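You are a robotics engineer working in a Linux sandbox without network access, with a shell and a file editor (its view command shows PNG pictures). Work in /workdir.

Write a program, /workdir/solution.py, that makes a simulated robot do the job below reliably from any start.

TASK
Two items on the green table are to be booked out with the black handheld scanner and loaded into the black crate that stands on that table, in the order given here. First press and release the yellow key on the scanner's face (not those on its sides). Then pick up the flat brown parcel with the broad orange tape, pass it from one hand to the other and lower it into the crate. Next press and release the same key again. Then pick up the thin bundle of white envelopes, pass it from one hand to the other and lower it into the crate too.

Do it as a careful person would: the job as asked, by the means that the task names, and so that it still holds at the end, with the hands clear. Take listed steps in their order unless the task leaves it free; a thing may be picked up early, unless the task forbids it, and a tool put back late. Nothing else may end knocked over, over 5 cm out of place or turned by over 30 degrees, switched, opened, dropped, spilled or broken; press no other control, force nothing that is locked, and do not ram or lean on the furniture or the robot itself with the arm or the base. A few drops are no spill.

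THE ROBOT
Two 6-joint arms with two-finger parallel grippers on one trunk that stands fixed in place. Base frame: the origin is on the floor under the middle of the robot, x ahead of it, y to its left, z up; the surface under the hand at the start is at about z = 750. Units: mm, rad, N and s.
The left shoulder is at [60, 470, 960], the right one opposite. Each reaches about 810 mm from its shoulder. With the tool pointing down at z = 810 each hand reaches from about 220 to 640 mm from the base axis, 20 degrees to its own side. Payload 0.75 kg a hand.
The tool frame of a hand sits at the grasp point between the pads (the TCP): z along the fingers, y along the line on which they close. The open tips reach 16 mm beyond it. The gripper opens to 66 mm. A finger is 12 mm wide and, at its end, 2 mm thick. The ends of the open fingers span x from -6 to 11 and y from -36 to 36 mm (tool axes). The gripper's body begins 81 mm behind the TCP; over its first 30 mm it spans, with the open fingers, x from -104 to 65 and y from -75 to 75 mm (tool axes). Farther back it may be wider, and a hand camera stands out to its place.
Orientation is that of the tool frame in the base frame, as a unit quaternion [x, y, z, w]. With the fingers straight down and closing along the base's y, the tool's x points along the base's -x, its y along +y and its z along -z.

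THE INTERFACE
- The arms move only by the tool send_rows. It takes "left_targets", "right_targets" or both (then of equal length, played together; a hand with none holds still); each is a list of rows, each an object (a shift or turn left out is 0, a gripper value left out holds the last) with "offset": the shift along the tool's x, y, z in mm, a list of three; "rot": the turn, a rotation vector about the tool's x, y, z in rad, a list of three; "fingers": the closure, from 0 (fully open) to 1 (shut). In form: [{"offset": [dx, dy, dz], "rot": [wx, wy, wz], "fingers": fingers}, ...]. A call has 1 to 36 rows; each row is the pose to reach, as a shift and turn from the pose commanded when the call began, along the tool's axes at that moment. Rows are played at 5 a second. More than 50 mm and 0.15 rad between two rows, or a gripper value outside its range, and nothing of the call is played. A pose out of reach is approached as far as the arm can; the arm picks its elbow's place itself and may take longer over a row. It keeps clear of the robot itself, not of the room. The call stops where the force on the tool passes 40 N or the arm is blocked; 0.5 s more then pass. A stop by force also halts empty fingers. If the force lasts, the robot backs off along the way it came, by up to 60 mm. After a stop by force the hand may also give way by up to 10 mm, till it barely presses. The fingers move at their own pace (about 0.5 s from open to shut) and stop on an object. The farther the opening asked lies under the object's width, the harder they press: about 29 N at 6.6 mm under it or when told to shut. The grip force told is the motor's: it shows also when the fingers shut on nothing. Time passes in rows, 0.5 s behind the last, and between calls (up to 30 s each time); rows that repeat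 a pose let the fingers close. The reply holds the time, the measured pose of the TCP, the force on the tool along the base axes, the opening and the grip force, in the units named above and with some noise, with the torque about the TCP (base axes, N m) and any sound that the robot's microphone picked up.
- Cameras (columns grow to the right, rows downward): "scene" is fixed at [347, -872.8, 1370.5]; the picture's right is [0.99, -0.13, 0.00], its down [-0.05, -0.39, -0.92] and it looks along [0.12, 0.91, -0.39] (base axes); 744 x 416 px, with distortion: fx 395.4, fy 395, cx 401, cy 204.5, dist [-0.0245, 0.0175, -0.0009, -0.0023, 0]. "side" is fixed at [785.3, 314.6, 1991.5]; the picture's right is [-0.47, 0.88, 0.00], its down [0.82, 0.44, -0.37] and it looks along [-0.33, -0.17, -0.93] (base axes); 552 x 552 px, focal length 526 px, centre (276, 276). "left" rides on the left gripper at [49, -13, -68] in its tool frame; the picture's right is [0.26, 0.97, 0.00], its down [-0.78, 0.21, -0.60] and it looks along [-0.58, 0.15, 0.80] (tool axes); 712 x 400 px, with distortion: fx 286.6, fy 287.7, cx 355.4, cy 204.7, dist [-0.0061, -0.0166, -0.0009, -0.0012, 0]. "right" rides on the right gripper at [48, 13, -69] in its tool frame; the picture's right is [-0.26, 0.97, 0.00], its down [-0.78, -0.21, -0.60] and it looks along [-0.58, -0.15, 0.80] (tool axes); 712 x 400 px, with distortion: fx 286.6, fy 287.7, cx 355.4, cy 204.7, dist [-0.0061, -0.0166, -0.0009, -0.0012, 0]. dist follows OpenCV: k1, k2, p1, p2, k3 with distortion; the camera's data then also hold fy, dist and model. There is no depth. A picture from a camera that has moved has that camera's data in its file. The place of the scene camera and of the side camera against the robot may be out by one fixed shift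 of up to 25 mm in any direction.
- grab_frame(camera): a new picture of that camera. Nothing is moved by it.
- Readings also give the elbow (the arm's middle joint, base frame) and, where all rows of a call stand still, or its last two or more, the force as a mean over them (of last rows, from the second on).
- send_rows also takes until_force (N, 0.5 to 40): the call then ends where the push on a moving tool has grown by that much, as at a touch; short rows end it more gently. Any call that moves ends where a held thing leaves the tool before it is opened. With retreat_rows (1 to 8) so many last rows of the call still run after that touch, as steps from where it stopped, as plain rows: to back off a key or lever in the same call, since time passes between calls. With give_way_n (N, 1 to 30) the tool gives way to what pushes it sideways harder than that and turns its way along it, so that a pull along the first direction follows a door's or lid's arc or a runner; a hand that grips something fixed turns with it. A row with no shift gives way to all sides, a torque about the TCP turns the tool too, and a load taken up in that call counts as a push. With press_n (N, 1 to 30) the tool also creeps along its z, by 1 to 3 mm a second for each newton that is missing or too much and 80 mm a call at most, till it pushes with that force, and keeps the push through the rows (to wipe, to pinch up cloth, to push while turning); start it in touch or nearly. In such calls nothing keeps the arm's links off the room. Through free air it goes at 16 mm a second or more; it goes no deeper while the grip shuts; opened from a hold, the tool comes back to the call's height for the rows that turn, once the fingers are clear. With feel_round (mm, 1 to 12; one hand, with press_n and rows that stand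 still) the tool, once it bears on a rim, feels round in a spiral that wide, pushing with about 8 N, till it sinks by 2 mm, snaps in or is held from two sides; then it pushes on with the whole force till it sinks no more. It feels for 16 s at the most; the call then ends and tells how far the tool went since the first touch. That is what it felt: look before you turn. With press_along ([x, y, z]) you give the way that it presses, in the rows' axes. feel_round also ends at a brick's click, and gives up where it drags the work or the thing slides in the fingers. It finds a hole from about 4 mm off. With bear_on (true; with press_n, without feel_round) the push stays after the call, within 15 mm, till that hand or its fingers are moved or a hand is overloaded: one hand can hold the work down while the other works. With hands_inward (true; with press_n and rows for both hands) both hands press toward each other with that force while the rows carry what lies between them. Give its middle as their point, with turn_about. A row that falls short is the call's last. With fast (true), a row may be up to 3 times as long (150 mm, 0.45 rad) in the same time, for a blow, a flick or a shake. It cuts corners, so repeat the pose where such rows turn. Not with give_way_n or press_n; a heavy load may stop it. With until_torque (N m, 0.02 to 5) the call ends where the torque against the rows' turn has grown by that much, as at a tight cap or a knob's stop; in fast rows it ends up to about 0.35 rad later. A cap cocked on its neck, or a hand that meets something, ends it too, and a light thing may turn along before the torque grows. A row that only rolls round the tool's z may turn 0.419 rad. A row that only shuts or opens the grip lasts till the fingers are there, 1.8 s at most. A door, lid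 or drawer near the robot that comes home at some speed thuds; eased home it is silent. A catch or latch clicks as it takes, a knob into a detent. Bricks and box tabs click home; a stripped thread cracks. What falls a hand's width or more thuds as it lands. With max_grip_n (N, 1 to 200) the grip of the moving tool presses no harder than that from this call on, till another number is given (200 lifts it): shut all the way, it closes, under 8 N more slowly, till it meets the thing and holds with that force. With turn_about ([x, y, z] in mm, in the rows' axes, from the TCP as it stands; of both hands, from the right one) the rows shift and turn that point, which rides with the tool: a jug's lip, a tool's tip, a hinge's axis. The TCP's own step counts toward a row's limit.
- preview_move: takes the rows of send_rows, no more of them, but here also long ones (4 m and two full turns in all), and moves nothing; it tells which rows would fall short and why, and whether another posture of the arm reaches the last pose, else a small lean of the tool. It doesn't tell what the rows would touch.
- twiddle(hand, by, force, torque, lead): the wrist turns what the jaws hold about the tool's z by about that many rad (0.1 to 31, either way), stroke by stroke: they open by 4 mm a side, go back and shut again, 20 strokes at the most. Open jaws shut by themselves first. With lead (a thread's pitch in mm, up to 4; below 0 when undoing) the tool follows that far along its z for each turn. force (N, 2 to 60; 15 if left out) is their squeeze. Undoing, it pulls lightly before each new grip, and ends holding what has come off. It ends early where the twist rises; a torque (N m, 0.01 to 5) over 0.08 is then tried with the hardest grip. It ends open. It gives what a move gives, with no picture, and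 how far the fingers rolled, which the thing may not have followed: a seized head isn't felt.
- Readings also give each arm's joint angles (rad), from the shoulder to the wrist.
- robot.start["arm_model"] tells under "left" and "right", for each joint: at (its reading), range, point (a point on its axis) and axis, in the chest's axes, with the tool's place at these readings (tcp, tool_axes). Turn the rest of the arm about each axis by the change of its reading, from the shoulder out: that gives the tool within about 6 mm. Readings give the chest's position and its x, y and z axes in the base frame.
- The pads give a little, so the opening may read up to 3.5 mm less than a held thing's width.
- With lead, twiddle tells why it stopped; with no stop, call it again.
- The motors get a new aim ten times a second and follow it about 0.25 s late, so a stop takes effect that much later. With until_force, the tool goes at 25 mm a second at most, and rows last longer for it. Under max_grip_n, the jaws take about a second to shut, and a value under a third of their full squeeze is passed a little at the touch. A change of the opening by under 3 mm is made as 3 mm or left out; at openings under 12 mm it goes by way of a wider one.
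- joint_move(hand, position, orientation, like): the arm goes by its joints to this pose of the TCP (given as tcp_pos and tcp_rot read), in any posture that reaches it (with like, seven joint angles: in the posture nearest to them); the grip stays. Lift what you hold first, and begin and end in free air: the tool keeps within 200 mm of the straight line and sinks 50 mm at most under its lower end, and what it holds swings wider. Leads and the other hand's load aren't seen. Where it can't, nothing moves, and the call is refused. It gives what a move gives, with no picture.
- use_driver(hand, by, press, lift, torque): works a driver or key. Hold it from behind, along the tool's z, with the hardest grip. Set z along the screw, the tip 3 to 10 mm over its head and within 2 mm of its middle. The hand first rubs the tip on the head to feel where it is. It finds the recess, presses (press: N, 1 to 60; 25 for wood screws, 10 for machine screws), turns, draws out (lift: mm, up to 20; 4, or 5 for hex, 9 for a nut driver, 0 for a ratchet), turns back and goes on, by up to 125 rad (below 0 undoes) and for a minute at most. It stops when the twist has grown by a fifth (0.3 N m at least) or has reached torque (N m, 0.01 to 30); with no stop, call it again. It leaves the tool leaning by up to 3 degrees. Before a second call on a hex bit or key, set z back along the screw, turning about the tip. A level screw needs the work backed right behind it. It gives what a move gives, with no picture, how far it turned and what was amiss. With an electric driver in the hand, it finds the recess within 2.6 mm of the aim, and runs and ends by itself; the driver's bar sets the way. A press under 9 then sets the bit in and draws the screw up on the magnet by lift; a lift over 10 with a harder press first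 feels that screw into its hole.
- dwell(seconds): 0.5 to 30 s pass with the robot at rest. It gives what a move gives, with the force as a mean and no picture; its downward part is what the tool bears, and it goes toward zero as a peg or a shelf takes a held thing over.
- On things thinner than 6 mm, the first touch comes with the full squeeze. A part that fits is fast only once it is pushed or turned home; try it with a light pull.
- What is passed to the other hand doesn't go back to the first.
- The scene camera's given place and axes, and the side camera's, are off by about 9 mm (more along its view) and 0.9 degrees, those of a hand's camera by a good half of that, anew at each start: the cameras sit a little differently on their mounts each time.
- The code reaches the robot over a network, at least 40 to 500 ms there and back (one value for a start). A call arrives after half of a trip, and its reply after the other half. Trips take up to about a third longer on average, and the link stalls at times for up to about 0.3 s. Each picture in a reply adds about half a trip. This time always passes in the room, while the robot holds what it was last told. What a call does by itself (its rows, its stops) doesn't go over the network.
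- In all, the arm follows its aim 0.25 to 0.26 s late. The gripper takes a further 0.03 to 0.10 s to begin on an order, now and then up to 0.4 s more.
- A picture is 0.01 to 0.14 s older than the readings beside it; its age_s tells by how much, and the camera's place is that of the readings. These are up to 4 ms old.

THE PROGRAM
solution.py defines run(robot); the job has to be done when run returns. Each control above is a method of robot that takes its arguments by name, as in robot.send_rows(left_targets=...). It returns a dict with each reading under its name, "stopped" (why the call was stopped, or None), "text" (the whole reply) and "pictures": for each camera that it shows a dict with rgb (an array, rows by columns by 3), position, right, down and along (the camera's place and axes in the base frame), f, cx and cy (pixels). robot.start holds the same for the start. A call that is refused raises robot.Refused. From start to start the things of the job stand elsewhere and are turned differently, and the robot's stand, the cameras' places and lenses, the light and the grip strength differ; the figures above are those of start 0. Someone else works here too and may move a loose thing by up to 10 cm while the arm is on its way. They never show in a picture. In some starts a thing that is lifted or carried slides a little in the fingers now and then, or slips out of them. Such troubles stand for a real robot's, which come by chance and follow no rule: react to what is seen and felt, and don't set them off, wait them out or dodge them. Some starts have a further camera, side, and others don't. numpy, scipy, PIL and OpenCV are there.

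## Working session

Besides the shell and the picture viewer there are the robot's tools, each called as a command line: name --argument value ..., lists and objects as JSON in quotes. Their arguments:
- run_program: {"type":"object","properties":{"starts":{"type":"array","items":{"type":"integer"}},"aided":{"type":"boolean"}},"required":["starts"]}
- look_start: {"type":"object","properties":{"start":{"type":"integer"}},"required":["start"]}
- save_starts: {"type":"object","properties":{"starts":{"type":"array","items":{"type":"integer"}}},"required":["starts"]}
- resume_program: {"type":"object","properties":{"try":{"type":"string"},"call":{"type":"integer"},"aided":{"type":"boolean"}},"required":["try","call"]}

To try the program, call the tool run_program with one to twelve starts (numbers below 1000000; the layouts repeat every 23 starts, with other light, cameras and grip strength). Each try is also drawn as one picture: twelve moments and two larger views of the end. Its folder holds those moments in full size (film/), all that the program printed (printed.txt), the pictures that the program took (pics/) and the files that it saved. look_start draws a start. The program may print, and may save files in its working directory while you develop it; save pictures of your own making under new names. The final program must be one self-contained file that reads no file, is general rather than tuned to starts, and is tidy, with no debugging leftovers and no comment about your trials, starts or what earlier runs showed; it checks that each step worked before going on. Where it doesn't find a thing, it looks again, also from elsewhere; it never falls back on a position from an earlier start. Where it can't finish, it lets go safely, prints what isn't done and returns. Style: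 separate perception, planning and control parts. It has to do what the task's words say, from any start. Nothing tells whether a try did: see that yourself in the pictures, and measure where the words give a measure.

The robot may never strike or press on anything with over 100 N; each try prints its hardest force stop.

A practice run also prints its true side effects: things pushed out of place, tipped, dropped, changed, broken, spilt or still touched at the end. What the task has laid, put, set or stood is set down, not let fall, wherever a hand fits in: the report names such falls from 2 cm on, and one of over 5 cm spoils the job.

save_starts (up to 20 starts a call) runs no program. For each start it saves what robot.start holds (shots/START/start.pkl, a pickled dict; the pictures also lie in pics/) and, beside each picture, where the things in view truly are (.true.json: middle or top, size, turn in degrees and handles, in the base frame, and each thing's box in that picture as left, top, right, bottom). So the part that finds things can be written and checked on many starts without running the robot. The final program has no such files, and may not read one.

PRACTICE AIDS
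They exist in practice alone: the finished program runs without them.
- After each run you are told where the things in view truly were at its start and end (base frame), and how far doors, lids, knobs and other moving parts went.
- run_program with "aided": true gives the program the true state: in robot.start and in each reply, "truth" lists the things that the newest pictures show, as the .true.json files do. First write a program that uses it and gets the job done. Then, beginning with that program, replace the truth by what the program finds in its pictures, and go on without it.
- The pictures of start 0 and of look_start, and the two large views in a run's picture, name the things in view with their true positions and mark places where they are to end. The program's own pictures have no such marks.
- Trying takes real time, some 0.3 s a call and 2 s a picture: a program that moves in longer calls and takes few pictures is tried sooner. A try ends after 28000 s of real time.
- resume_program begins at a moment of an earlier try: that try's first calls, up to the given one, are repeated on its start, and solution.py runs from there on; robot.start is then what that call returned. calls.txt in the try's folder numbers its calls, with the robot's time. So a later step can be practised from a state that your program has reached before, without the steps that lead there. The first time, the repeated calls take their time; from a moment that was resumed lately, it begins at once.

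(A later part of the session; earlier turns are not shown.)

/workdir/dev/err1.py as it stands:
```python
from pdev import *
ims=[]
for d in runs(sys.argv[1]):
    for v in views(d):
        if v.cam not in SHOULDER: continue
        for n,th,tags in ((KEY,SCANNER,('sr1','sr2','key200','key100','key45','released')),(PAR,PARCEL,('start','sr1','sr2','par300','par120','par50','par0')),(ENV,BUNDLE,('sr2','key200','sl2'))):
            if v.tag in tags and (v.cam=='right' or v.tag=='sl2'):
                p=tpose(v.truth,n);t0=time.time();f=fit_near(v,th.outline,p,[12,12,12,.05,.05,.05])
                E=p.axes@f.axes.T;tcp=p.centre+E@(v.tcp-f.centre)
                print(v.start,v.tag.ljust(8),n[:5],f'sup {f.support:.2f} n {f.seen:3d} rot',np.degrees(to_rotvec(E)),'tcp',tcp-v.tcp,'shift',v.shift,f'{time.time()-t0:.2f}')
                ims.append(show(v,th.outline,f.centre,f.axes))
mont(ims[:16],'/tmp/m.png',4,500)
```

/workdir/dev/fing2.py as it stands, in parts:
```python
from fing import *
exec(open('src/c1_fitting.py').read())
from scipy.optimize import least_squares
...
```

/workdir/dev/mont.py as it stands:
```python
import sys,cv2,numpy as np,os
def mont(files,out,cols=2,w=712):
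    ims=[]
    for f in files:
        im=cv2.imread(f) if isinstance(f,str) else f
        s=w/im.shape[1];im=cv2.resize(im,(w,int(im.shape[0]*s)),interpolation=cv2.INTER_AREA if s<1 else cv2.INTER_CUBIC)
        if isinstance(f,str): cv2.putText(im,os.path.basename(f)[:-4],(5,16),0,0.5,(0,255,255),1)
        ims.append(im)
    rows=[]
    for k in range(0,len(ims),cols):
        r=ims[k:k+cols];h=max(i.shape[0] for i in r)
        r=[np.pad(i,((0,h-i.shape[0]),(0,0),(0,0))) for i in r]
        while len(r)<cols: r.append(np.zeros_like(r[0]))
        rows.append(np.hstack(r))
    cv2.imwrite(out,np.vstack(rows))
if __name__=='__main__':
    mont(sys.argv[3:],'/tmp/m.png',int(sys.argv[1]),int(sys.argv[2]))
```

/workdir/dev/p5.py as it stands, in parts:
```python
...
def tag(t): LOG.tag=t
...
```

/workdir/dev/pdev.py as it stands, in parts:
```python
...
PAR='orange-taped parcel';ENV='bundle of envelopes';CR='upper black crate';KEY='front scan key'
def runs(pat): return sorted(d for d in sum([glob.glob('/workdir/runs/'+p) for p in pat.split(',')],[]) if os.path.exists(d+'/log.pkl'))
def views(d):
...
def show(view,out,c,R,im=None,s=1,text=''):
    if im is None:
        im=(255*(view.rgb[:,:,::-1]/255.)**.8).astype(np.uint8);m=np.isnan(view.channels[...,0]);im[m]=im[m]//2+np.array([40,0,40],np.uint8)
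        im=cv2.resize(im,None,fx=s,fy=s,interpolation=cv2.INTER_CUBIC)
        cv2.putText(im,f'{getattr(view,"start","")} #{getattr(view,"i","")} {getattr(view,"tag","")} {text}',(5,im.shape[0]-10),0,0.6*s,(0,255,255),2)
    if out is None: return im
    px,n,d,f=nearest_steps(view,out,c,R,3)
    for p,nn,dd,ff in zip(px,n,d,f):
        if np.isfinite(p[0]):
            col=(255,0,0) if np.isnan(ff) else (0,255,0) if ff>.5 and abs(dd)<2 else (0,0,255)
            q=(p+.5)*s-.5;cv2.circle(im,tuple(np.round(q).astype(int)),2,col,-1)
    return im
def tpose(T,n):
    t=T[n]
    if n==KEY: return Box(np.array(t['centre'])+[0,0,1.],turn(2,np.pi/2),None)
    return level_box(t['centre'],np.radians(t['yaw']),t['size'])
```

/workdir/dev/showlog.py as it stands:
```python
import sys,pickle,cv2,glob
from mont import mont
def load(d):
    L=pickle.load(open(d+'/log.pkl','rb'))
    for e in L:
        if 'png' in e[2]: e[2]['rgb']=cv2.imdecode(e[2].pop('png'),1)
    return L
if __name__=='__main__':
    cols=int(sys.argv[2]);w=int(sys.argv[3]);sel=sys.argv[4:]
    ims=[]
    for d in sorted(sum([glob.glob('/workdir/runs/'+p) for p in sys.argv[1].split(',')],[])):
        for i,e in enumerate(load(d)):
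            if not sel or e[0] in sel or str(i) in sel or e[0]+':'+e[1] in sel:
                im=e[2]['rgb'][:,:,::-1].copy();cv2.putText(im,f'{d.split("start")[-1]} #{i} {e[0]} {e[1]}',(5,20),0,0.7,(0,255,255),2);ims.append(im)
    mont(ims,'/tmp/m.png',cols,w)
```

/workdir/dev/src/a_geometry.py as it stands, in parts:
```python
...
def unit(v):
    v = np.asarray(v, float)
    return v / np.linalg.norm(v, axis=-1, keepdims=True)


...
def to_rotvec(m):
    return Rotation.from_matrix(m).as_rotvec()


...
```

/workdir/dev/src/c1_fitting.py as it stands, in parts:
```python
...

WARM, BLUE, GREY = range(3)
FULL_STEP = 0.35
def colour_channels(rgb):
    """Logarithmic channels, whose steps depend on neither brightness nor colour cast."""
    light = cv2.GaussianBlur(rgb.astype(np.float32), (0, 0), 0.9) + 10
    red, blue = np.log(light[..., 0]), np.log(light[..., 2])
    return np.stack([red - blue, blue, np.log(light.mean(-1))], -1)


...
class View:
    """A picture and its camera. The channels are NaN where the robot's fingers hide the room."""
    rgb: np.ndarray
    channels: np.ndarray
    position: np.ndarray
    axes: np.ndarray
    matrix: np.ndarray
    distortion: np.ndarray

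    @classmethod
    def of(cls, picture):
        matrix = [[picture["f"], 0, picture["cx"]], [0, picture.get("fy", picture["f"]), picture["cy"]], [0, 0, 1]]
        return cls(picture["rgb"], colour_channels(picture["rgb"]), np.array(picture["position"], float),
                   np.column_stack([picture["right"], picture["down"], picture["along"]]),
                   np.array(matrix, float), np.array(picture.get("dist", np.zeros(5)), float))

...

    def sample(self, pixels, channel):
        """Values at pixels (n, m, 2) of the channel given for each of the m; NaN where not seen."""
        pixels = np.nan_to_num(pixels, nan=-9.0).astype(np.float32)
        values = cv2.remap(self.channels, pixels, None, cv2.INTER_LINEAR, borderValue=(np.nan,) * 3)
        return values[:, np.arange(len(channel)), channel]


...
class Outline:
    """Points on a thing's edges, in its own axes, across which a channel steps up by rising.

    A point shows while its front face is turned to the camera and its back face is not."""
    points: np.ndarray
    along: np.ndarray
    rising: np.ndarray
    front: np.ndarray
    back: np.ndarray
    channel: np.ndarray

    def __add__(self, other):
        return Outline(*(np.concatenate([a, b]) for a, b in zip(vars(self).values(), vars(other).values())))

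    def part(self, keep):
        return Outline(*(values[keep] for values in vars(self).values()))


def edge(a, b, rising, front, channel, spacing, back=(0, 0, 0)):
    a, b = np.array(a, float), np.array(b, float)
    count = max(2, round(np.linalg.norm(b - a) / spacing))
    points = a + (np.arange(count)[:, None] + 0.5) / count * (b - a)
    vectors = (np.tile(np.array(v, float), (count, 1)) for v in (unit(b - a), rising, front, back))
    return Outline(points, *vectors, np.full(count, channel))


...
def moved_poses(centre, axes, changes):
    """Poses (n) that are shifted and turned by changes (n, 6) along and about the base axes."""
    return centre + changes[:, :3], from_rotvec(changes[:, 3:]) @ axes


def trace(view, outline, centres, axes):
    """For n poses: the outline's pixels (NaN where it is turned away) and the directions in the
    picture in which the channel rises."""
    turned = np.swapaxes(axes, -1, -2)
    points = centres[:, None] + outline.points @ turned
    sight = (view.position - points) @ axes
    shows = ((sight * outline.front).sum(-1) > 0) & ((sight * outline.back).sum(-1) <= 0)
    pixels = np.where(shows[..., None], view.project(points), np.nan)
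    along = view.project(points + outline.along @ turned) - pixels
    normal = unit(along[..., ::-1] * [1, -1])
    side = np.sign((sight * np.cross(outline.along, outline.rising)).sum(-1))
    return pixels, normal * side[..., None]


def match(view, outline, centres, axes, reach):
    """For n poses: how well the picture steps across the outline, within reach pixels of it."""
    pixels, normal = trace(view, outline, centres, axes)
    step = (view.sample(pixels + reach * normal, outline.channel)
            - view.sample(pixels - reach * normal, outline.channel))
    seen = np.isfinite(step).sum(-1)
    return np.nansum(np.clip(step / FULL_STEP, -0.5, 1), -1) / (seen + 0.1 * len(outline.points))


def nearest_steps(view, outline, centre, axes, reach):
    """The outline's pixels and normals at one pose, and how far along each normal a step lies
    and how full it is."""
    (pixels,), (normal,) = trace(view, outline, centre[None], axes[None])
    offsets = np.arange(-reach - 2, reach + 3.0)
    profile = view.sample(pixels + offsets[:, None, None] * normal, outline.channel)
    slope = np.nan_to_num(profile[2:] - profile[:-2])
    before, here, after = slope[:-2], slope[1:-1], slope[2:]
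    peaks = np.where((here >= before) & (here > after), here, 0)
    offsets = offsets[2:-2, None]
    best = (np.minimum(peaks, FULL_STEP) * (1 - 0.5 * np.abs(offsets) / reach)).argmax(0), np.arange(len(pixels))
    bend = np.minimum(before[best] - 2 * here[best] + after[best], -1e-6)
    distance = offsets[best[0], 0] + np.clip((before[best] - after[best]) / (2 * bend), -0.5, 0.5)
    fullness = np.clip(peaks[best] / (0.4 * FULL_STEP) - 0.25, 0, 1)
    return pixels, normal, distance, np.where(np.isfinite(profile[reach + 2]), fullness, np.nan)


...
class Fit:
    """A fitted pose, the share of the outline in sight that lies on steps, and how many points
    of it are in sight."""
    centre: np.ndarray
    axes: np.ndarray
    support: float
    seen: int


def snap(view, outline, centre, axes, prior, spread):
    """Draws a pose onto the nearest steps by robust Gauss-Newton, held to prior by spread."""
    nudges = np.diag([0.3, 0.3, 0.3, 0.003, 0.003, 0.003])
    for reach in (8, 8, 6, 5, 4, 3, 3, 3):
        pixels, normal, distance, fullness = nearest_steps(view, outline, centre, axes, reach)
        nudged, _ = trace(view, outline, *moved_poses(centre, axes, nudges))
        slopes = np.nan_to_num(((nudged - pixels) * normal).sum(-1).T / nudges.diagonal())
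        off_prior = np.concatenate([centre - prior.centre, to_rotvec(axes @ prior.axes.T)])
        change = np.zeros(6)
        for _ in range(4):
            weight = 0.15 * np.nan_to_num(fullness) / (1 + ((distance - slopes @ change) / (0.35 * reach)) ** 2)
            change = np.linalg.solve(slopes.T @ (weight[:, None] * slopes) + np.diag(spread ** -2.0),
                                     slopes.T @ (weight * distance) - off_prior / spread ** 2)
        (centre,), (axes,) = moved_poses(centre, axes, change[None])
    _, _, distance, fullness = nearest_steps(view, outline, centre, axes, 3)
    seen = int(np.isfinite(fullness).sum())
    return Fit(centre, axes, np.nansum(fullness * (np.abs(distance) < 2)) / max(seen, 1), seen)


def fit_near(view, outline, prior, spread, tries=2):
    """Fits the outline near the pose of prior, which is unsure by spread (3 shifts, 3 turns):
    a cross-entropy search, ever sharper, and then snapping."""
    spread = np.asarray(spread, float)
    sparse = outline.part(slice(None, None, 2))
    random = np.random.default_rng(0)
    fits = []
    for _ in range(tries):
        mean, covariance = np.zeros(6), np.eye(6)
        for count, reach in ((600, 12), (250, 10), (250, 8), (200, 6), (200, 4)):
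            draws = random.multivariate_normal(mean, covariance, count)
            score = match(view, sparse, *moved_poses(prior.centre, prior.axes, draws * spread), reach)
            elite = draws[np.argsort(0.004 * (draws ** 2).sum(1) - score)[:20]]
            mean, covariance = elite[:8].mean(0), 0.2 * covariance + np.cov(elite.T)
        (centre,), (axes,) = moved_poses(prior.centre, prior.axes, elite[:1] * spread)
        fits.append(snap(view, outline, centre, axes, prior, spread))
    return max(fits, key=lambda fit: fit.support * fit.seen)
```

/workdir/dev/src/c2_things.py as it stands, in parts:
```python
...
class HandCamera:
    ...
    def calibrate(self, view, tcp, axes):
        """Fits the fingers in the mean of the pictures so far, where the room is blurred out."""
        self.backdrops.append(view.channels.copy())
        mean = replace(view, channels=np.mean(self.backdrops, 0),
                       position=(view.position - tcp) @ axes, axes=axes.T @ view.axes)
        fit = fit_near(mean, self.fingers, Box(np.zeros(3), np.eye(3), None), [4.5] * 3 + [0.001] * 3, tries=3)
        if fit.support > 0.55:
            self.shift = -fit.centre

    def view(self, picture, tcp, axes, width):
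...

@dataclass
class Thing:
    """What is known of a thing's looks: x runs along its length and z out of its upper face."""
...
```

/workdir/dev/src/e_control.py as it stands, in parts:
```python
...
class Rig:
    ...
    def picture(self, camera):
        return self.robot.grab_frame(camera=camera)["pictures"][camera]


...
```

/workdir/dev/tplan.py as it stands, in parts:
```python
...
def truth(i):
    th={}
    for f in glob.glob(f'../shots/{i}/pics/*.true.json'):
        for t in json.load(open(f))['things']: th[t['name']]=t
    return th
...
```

View /tmp/m.png

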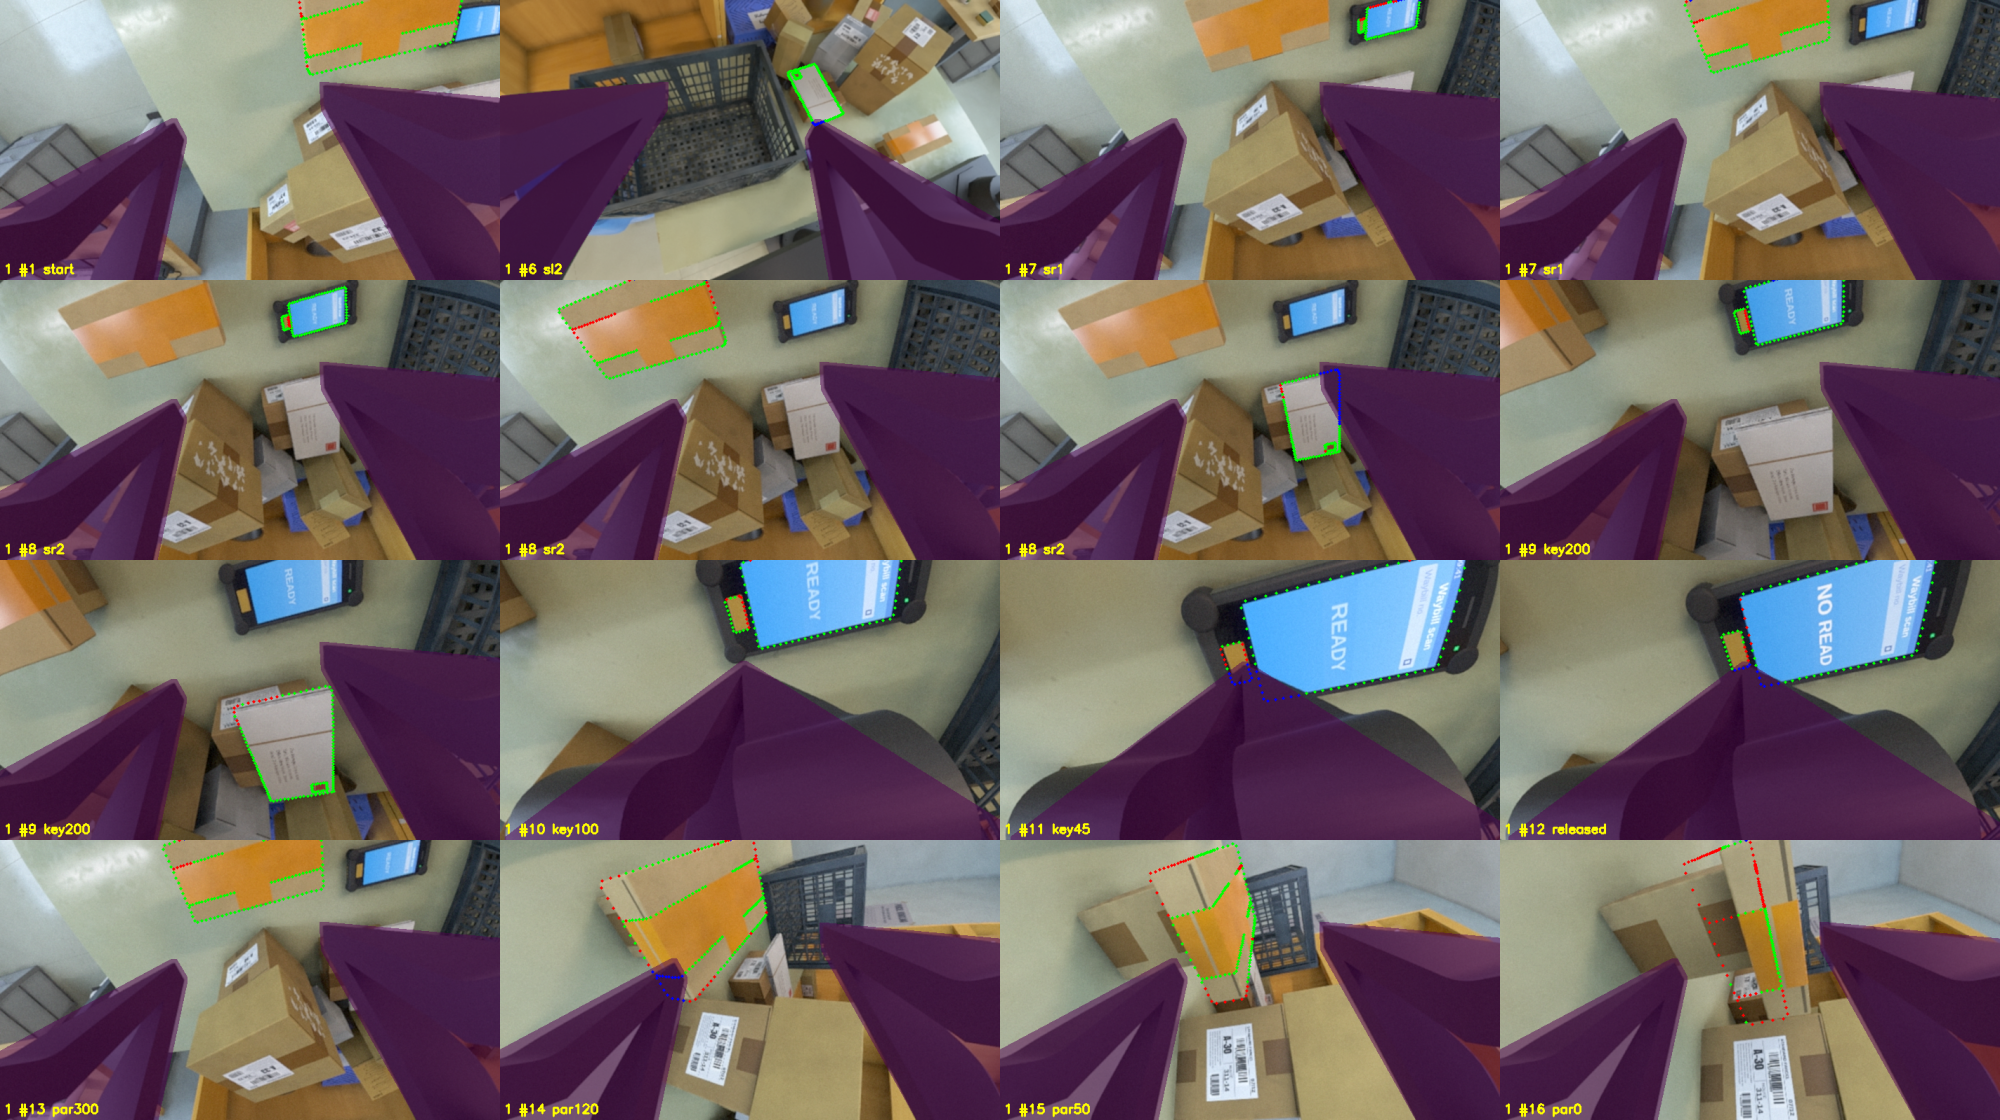

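```bash
cd /workdir/dev; python3 - <<'EOF'
s=open('src/c1_fitting.py').read()
a=s.index('WARM, BLUE, GREY');b=s.index('@dataclass\nclass View')
s=s[:a]+'''# A channel is a weighting of red, green and blue.
WARM, BLUE, GREY = np.array([[1.0, 0, -1], [0, 0, 1], [1 / 3, 1 / 3, 1 / 3]], np.float32)
FULL_STEP = 0.35


'''+s[b:]
s=s.replace('''"""A picture and its camera. The channels are NaN where the robot's fingers hide the room."""
    rgb: np.ndarray
    channels: np.ndarray''','''"""A picture and its camera. light is the smoothed picture, NaN where fingers hide the room."""
    rgb: np.ndarray
    light: np.ndarray''')
s=s.replace('''        return cls(picture["rgb"], colour_channels(picture["rgb"]), np''','''        light = cv2.GaussianBlur(picture["rgb"].astype(np.float32), (0, 0), 0.9) + 10
        return cls(picture["rgb"], light, np''')
a=s.index('    def sample(');b=s.index('@dataclass\nclass Outline')
s=s[:a]+'''    def sample(self, pixels):
        """Colours at pixels (n, m, 2); NaN where the room is not seen."""
        pixels = np.nan_to_num(pixels, nan=-9.0).astype(np.float32)
        return cv2.remap(self.light, pixels, None, cv2.INTER_LINEAR, borderValue=(np.nan,) * 3)


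'''+s[b:]
s=s.replace("(unit(b - a), rising, front, back))","(unit(b - a), rising, front, back, channel))").replace("return Outline(points, *vectors, np.full(count, channel))","return Outline(points, *vectors)")
s=s.replace('''    step = (view.sample(pixels + reach * normal, outline.channel)
            - view.sample(pixels - reach * normal, outline.channel))
''','''    high, low = view.sample(pixels + reach * normal), view.sample(pixels - reach * normal)
    step = (2 * (high - low) / (high + low) * outline.channel).sum(-1)
''')
s=s.replace('''    offsets = np.arange(-reach - 2, reach + 3.0)
    profile = view.sample(pixels + offsets[:, None, None] * normal, outline.channel)
    slope = np.nan_to_num(profile[2:] - profile[:-2])
''','''    offsets = np.arange(-reach - 4, reach + 5.0)
    profile = view.sample(pixels + offsets[:, None, None] * normal)
    slope = 2 * (profile[4:-2] - profile[2:-4]) / (profile[6:] + profile[:-6])
    slope = np.nan_to_num((slope * outline.channel).sum(-1))
''').replace("offsets = offsets[2:-2, None]","offsets = offsets[4:-4, None]").replace("np.isfinite(profile[reach + 2])","np.isfinite(profile[reach + 1:reach + 8]).all((0, 2))")
open('src/c1_fitting.py','w').write(s)
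s=open('src/c2_things.py').read().replace('view.channels','view.light').replace('channels=np.mean','light=np.mean')
open('src/c2_things.py','w').write(s)
s=open('pdev.py').read().replace('view.channels','view.light');open('pdev.py','w').write(s)
EOF
python3 fing3.py 2>&1 | tail -3; python3 err1.py '014_*'; python3 showlog.py '014_*' 2 800 held:scene carried
```

```text
[ 99.  92.  89.  97.  62.  83.  81.  48.  84.  98.  93.  87.  77.  93.  90. 100.  80.  94. 100.  90.  94.  98.  98.  84.  92.  89.  96.  82.  94.  97.  62.  90. 100.
  98.  92.  86.  97.  88.  98.  77.] [ 0.  -0.5 -0.1] [3.1 3.6 4.9]
[8.97, -1.72, 16.19, -4.38, 8.44, -1.78, 15.37, -8.42] 0.7603765778770541
1 start    orang sup 0.91 n 116 rot [-3.  -1.7 -0.3] tcp [-2.6  3.3  6. ] shift [-2.9 -0.7  6. ] 0.35
1 sl2      bundl sup 0.99 n 112 rot [-1.1  0.1  0.8] tcp [16.6  5.9 10.7] shift [-2.3  5.   7.1] 0.28
1 sr1      front sup 0.90 n  76 rot [-2.2  0.7  0.7] tcp [23.8 21.1  1.3] shift [-3.1 -1.1  6.2] 0.07
1 sr1      orang sup 0.94 n  97 rot [-0.3 -1.8 -0.2] tcp [-0.6  3.3  2.6] shift [-3.1 -1.1  6.2] 0.33
1 sr2      front sup 0.93 n  90 rot [-0.   1.7 -0.3] tcp [ 24.3  12.1 -10.6] shift [-2.9 -1.3  6. ] 0.07
1 sr2      orang sup 0.88 n 150 rot [ 0.5 -1.8  0.2] tcp [-2.8  7.4  3. ] shift [-2.9 -1.3  6. ] 0.37
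1 sr2      bundl sup 0.96 n  96 rot [ 0.9 -1.5 -0.7] tcp [ 1.9  5.7 -0.4] shift [-2.9 -1.3  6. ] 0.35
1 key200   front sup 0.79 n  71 rot [0.7 0.7 1.1] tcp [ 7.6  5.8 -5.2] shift [-2.9 -0.8  5.8] 0.08
1 key200   bundl sup 0.93 n 122 rot [ 0.7 -2.1  0. ] tcp [-2.8  6.4 -0.6] shift [-2.9 -0.8  5.8] 0.29
1 key100   front sup 0.85 n  66 rot [-1.  -0.2  0.7] tcp [-0.5  9.5 -0.2] shift [-2.9 -0.8  5.8] 0.07
1 key45    front sup 0.93 n  62 rot [-0.   0.6  1.5] tcp [-0.3  7.9 -1.1] shift [-2.9 -0.8  5.8] 0.07
1 released front sup 0.88 n  68 rot [0.9 0.8 1.7] tcp [ 1.1  6.4 -2.1] shift [-2.9 -0.8  5.8] 0.07
1 par300   orang sup 0.94 n 100 rot [ 0.2 -2.5  0.1] tcp [-3.2  0.3  2.6] shift [-3.1 -0.   6.3] 0.31
1 par120   orang sup 0.75 n 147 rot [-2.8 -1.9  0.2] tcp [ -9.9  -0.5 -10.5] shift [-3.  -0.4  6.2] 0.30
1 par50    orang sup 0.75 n 172 rot [-3.2 -0.1  0.7] tcp [-10.2   2.9  -9.5] shift [-2.6 -0.1  6.4] 0.31
1 par0     orang sup 0.25 n 138 rot [-0.4  0.4  1. ] tcp [-1.6  9.3  5. ] shift [-2.9 -0.3  5.8] 0.43
4 start    orang sup 0.97 n 135 rot [-0.9 -2.9  0.5] tcp [-9.9 -1.2  1.3] shift [4.  5.2 1.3] 0.32
4 sl2      bundl sup 0.97 n 124 rot [ 0.6 -1.5 -1.2] tcp [15.3 18.7 -3.6] shift [2.9 2.3 1.6] 0.28
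4 sr1      front sup 0.96 n  90 rot [-0.8  1.7  0.2] tcp [ 28.   13.2 -10.2] shift [4.1 4.3 1. ] 0.06
4 sr1      orang sup 0.98 n 139 rot [ 0.4 -3.2  0.5] tcp [-10.3  -0.4   4.2] shift [4.1 4.3 1. ] 0.31
4 sr2      front sup 0.92 n  90 rot [-0.8  1.7 -0.1] tcp [ 25.4  13.2 -11.3] shift [4.9 3.7 0.5] 0.06
4 sr2      orang sup 0.87 n 172 rot [-0.5 -1.8  0.6] tcp [-1.8  9.6 -2.5] shift [4.9 3.7 0.5] 0.40
4 sr2      bundl sup 0.97 n 124 rot [ 0.5 -1.8 -0.2] tcp [ 2.9  5.3 -1.2] shift [4.9 3.7 0.5] 0.28
4 key200   front sup 0.88 n  77 rot [0.3 1.  1.6] tcp [10.1  3.  -7.1] shift [ 4.1  5.4 -0.1] 0.07
4 key200   bundl sup 0.93 n 107 rot [ 0.4 -2.   0.7] tcp [-1.5  3.  -0.8] shift [ 4.1  5.4 -0.1] 0.36
4 key100   front sup 0.89 n  73 rot [0.6 0.4 1.9] tcp [ 3.   2.8 -3.6] shift [ 4.1  5.4 -0.1] 0.07
4 key45    front sup 0.87 n  77 rot [-0.3  0.4  1.8] tcp [ 0.5  4.2 -1.1] shift [ 4.1  5.4 -0.1] 0.07
4 released front sup 0.90 n  84 rot [1.3 1.3 2.2] tcp [ 2.5  1.1 -2.5] shift [ 4.1  5.4 -0.1] 0.07
4 par300   orang sup 0.95 n 162 rot [-0.1 -3.4  0.6] tcp [-9.9  1.5  4.2] shift [3.5 6.1 2.4] 0.39
4 par120   orang sup 0.87 n 154 rot [-0.8 -1.6  0.8] tcp [-8.9 -1.1 -6.7] shift [4.  6.2 1.7] 0.43
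4 par50    orang sup 0.86 n 172 rot [-0.9 -0.7  1. ] tcp [-7.   2.7 -6.7] shift [4.3 6.4 1.8] 0.41
4 par0     orang sup 0.80 n 134 rot [-3.   0.5  3.9] tcp [22.5 -2.  -4.5] shift [4.4 6.8 1.1] 0.33
```

View /tmp/m.png

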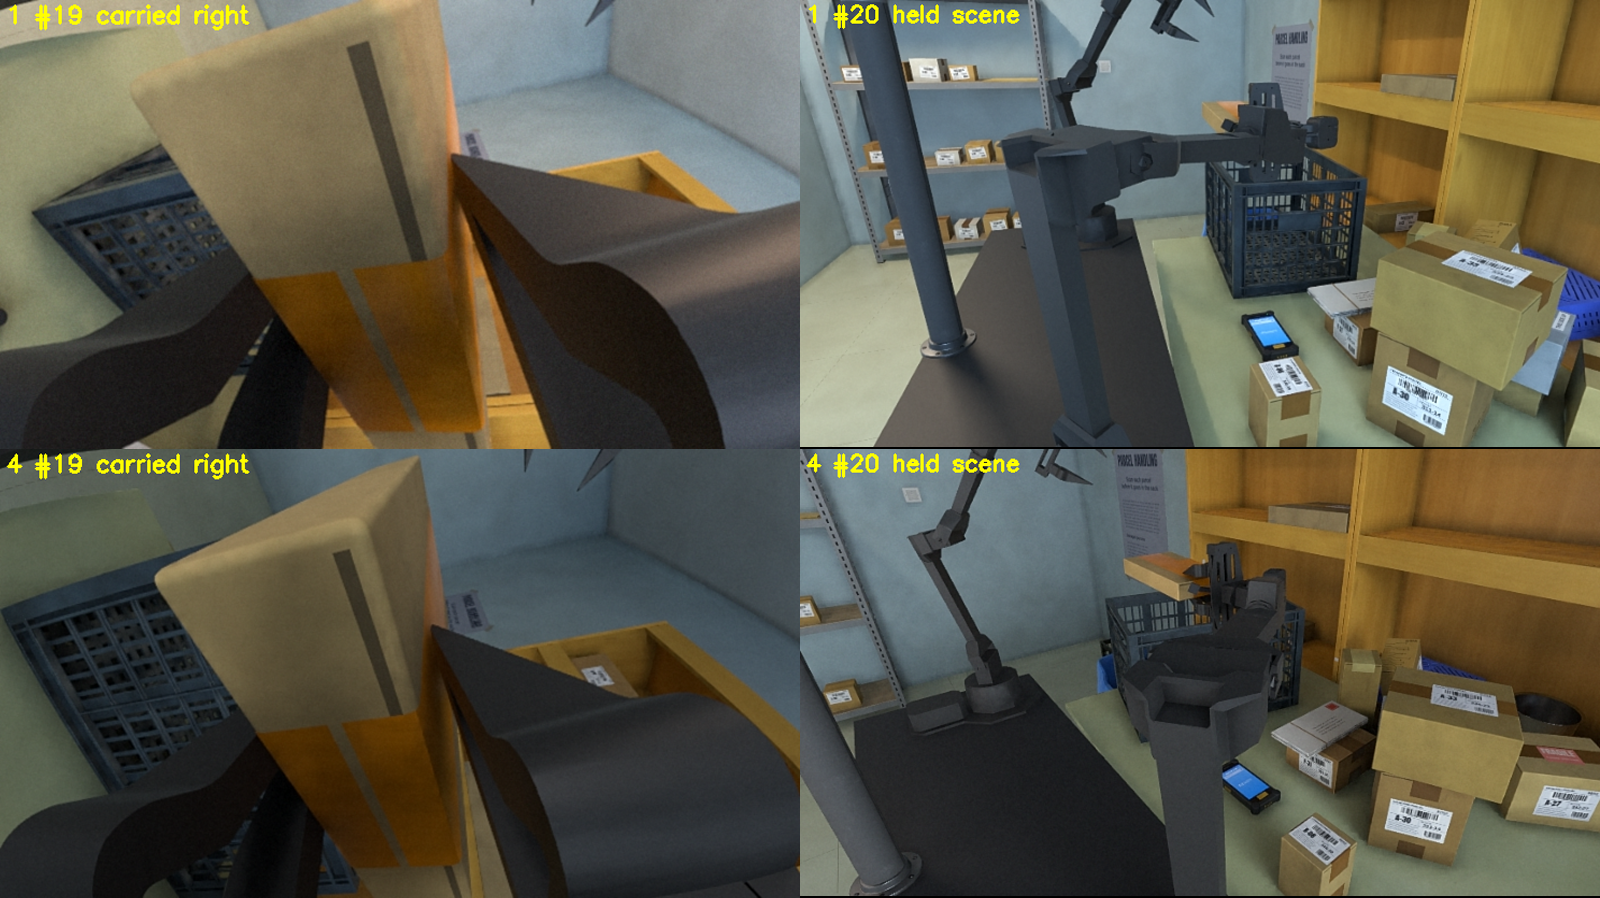

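```bash
cd /workdir/dev; cat > err2.py <<'EOF'
from pdev import *
ims=[]
for d in runs(sys.argv[1]):
    for v in views(d):
        if v.tag in ('h150','h70','h45','gave','carried','lift','parin'):
            t=v.truth[PAR];p=tpose(v.truth,PAR)
            if t['centre'][2]<850: continue
            f=fit_near(v,PARCEL.outline,p,[12,12,12,.06,.06,.06],3)
            E=f.axes@p.axes.T
            print(v.start,v.tag.ljust(8),f'sup {f.support:.2f} n {f.seen:3d} apparent rot',np.degrees(to_rotvec(E)),'apparent-true',f.centre-p.centre,'ends',f.centre+f.axes@[-102,0,0],t['tilt'],t['foot_top_z'],'shift',v.shift)
            ims.append(show(v,PARCEL.outline,f.centre,f.axes))
mont(ims[:20],'/tmp/m.png',4,500)
EOF
python3 err2.py '014_*,009_*'
```

```text
Traceback (most recent call last):
  File "/workdir/dev/err2.py", line 4, in <module>
    for v in views(d):
             ~~~~~^^^
  File "/workdir/dev/pdev.py", line 16, in views
    v.tag,v.cam,v.truth,v.i,v.start,v.r=e[0],c,e[5],i,d.split('start')[-1],r
                                               ~^^^
IndexError: tuple index out of range
```

```bash
cd /workdir/dev; python3 err2.py '014_*'
```

```text
1 parin    sup 0.28 n  67 apparent rot [0.8 0.9 0.5] apparent-true [ 9.  13.3  1. ] ends [ 338.  -184.7  892.4] 0 [875.0, 906.0] shift [-2.9 -0.3  5.8]
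1 lift     sup 0.77 n  59 apparent rot [ 5.3  0.3 -4.4] apparent-true [-15.1  -2.7  14.4] ends [ 321.7 -200.4  946.8] 4 [901.0, 946.0] shift [-2.9 -0.3  5.8]
1 carried  sup 0.74 n  58 apparent rot [ 5.7 -0.1 -3.7] apparent-true [-26.  -13.1   6.5] ends [ 333.2   88.9 1240.6] 4 [1201.0, 1247.0] shift [-2.9 -0.3  5.8]
1 h150     sup 0.78 n 168 apparent rot [ 2.9 -2.1 -0.6] apparent-true [-1.5 -0.5  7.4] ends [ 354.9  104.1 1238.9] 4 [1203.0, 1249.0] shift [-2.2  4.8  7.3]
1 h70      sup 0.86 n  96 apparent rot [-1.7 -2.2  1. ] apparent-true [-23.1  -2.2  13.9] ends [ 330.5  102.7 1237.1] 4 [1203.0, 1249.0] shift [-2.3  4.8  7.1]
1 h45      sup 0.78 n  58 apparent rot [ 2.9 -1.6  2.1] apparent-true [-20.1  -4.5   7.1] ends [ 331.4  100.3 1238.3] 4 [1203.0, 1250.0] shift [-2.1  4.6  7.4]
4 parin    sup 0.62 n 112 apparent rot [ 0.2  0.3 -1.6] apparent-true [10.1  9.6  7.1] ends [ 342.9 -288.4  897.5] 0 [875.0, 906.0] shift [4.4 6.8 1.1]
4 lift     sup 0.76 n 129 apparent rot [ 4.   1.  -1.3] apparent-true [ 9.3 26.4  9.3] ends [ 341.6 -270.9  943.3] 4 [904.0, 950.0] shift [4.4 6.8 1.1]
4 carried  sup 0.77 n 113 apparent rot [ 3.4  0.6 -0.2] apparent-true [ 4.4 -4.   7.3] ends [ 349.5   98.8 1235.4] 3 [1202.0, 1243.0] shift [4.4 6.8 1.1]
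4 h150     sup 0.80 n 171 apparent rot [-0.5  1.8 -0.4] apparent-true [ 4.2  4.2 19.9] ends [ 350.6  108.1 1242.9] 3 [1203.0, 1245.0] shift [3.3 2.1 1.8]
4 h70      sup 0.68 n 125 apparent rot [-4.6  1.5  1.1] apparent-true [-12.    1.9  23.8] ends [ 331.7  105.5 1239.6] 3 [1203.0, 1245.0] shift [3.5 0.9 0.9]
4 h45      sup 0.82 n  65 apparent rot [2.5 2.  0.9] apparent-true [-11.9   3.2  11.9] ends [ 332.2  107.1 1240.2] 3 [1203.0, 1245.0] shift [4.  1.2 1.3]
4 gave     sup 0.06 n  76 apparent rot [ 0.9  1.1 -1.9] apparent-true [ 7.  13.  11.9] ends [404.9 -17.3 866.5] 91 [750.0, 954.0] shift [4.4 6.8 1.1]
```

View /tmp/m.png

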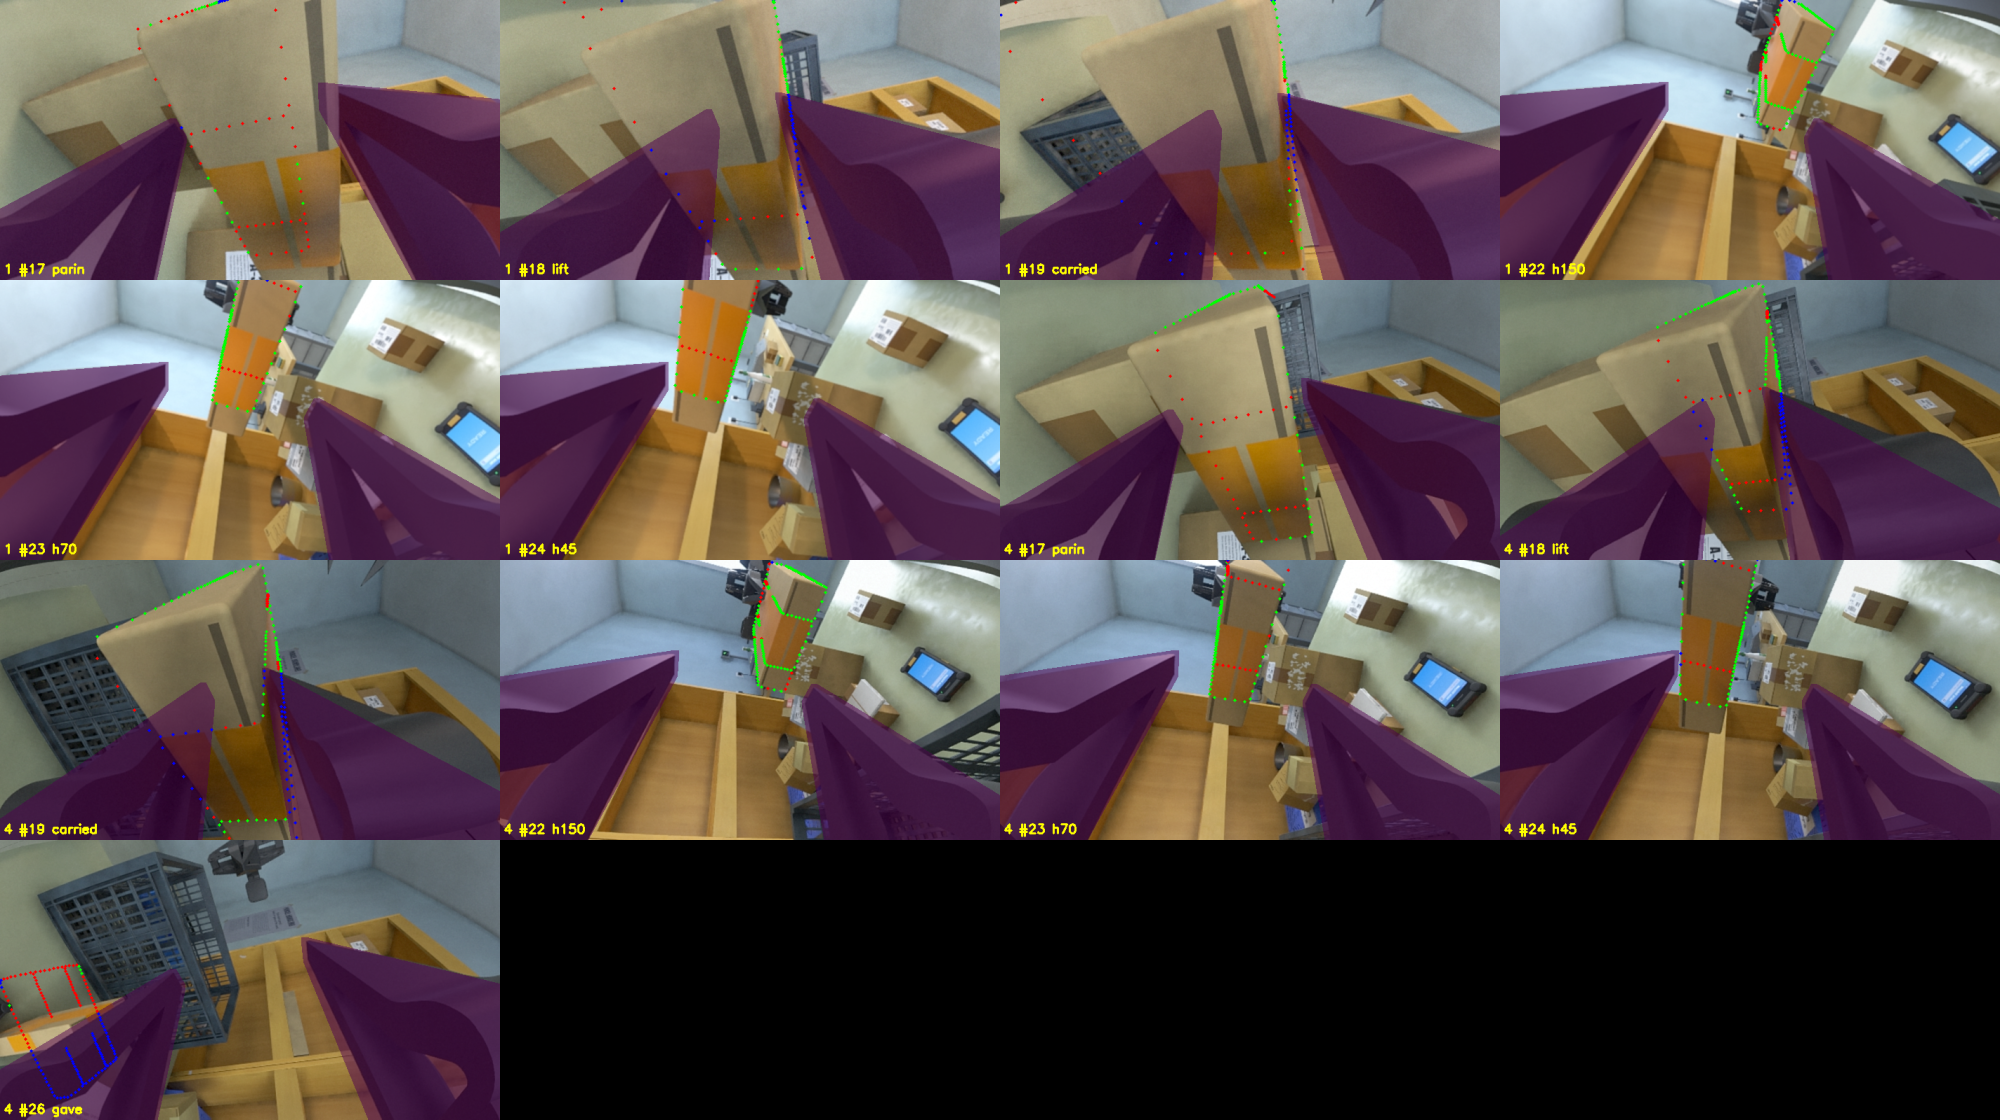

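```bash
cd /workdir/dev; python3 - <<'EOF'
s=open('src/c1_fitting.py').read()
s=s.replace("(unit(b - a), rising, front, back, channel))","((b - a) / count, rising, front, back, channel))")
s=s.replace('''    A point shows while its front face is turned to the camera and its back face is not."""''','''    Each stands for the stretch along. It shows while its front face is turned to the camera and
    its back face is not."""''')
s=s.replace('''    """For n poses: the outline's pixels (NaN where it is turned away) and the directions in the
    picture in which the channel rises."""''','''    """For n poses: the outline's pixels (NaN where it is turned away), the directions in the
    picture in which the channel rises, and the length in pixels that each point stands for."""''')
s=s.replace('''    normal = unit(along[..., ::-1] * [1, -1])
    side = np.sign((sight * np.cross(outline.along, outline.rising)).sum(-1))
    return pixels, normal * side[..., None]''','''    length = np.linalg.norm(along, axis=-1)
    side = np.sign((sight * np.cross(outline.along, outline.rising)).sum(-1))
    return pixels, along[..., ::-1] * [1, -1] * (side / length)[..., None], np.minimum(length, 12)''')
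s=s.replace("pixels, normal = trace(view, outline, centres, axes)","pixels, normal, length = trace(view, outline, centres, axes)")
s=s.replace('''    seen = np.isfinite(step).sum(-1)
    return np.nansum(np.clip(step / FULL_STEP, -0.5, 1), -1) / (seen + 0.1 * len(outline.points))''','''    seen = np.nansum(length * np.isfinite(step), -1)
    return np.nansum(length * np.clip(step / FULL_STEP, -0.5, 1), -1) / (seen + 40)''')
s=s.replace('''    """The outline's pixels and normals at one pose, and how far along each normal a step lies
    and how full it is."""
    (pixels,), (normal,) = trace''','''    """The outline's pixels and normals at one pose, how far along each normal a step lies, how
    full that is, and how much of the outline is in sight there."""
    (pixels,), (normal,), (length,) = trace''')
s=s.replace("    return pixels, normal, distance, np.where(np.isfinite(profile[reach + 1:reach + 8]).all((0, 2)), fullness, np.nan)","    in_sight = np.isfinite(profile[reach + 1:reach + 8]).all((0, 2))\n    return pixels, normal, distance, fullness, np.where(in_sight, length, 0)")
s=s.replace('''lies on steps, and how many points
    of it are in sight."""''','''lies on steps, and the length in
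    pixels that is in sight."""''').replace("seen: int","seen: float")
s=s.replace("pixels, normal, distance, fullness = nearest_steps(view, outline, centre, axes, reach)","pixels, normal, distance, fullness, length = nearest_steps(view, outline, centre, axes, reach)")
s=s.replace("nudged, _ = trace(view, outline, *moved_poses(centre, axes, nudges))","nudged = trace(view, outline, *moved_poses(centre, axes, nudges))[0]")
s=s.replace("0.15 * np.nan_to_num(fullness) /","0.03 * fullness * length /")
s=s.replace('''    _, _, distance, fullness = nearest_steps(view, outline, centre, axes, 3)
    seen = int(np.isfinite(fullness).sum())
    return Fit(centre, axes, np.nansum(fullness * (np.abs(distance) < 2)) / max(seen, 1), seen)''','''    _, _, distance, fullness, length = nearest_steps(view, outline, centre, axes, 3)
    return Fit(centre, axes, (fullness * (np.abs(distance) < 2)) @ length / (length.sum() + 1), length.sum())''')
s=s.replace("fit.support * fit.seen","fit.support ** 2 * fit.seen")
open('src/c1_fitting.py','w').write(s)
for f in ('pdev.py',):
    s=open(f).read().replace("px,n,d,f=nearest_steps(view,out,c,R,3)","px,n,d,f,l=nearest_steps(view,out,c,R,3);f=np.where(l>0,f,np.nan)");open(f,'w').write(s)
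EOF
sed -i 's/{f.seen:3d}/{f.seen:4.0f}/' err1.py err2.py; python3 err2.py '014_*'; python3 showlog.py '014_*' 2 1000 sl0 sl2
```

```text
1 parin    sup 0.52 n  431 apparent rot [1.7 0.8 0.3] apparent-true [ 7.7 -5.9 13.1] ends [ 337.1 -204.   906.1] 0 [875.0, 906.0] shift [-2.9 -0.3  5.8]
1 lift     sup 0.70 n  639 apparent rot [6.4 1.  1.2] apparent-true [ 4.6 -6.3 13.1] ends [ 331.6 -204.   947.4] 4 [901.0, 946.0] shift [-2.9 -0.3  5.8]
1 carried  sup 0.72 n  660 apparent rot [5.6 0.4 1.4] apparent-true [ 0.5 -4.8  7.1] ends [ 350.7   97.7 1241. ] 4 [1201.0, 1247.0] shift [-2.9 -0.3  5.8]
1 h150     sup 0.84 n  629 apparent rot [ 3.6 -2.4 -0.7] apparent-true [-1.1 -1.2  6.4] ends [ 355.4  103.3 1239.2] 4 [1203.0, 1249.0] shift [-2.2  4.8  7.3]
1 h70      sup 0.80 n  545 apparent rot [ 1.2 -2.4  1.2] apparent-true [ 3.7 -2.5 10.1] ends [ 356.9  102.4 1238.4] 4 [1203.0, 1249.0] shift [-2.3  4.8  7.1]
1 h45      sup 0.86 n  519 apparent rot [ 2.5 -2.7  1. ] apparent-true [ 2.8 -0.2  7.3] ends [ 356.3  104.7 1238. ] 4 [1203.0, 1250.0] shift [-2.1  4.6  7.5]
4 parin    sup 0.64 n  720 apparent rot [ 0.1  0.1 -1.4] apparent-true [ 9.5 -3.4  7.4] ends [ 342.  -301.4  897.5] 0 [875.0, 906.0] shift [4.4 6.7 1.2]
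4 lift     sup 0.72 n  735 apparent rot [ 4.4  1.1 -1.2] apparent-true [ 8.4 -9.2  7. ] ends [ 340.5 -306.6  941.7] 4 [904.0, 950.0] shift [4.4 6.7 1.2]
4 carried  sup 0.85 n  751 apparent rot [ 3.4  0.8 -0.1] apparent-true [ 4.4 -3.9  7.2] ends [ 349.4   98.9 1235.2] 3 [1202.0, 1243.0] shift [4.4 6.7 1.2]
4 h150     sup 0.85 n  642 apparent rot [-0.3  1.6 -0.5] apparent-true [ 4.4  2.5 19.5] ends [ 351.1  106.5 1242.8] 3 [1203.0, 1245.0] shift [3.3 2.1 1.8]
4 h70      sup 0.71 n  637 apparent rot [-4.3  1.4  1.1] apparent-true [-13.3   3.7  23.7] ends [ 330.4  107.4 1240. ] 3 [1203.0, 1245.0] shift [3.5 0.9 1. ]
4 h45      sup 0.74 n  478 apparent rot [2.5 2.  1.1] apparent-true [-11.4   3.6  12.2] ends [ 332.5  107.5 1240.6] 3 [1203.0, 1245.0] shift [3.5 0.9 1. ]
4 gave     sup 0.06 n  419 apparent rot [ 0.9  1.  -1.7] apparent-true [ 7.4 13.6 12.2] ends [405.1 -17.  866.6] 91 [750.0, 954.0] shift [4.4 6.7 1.2]
```

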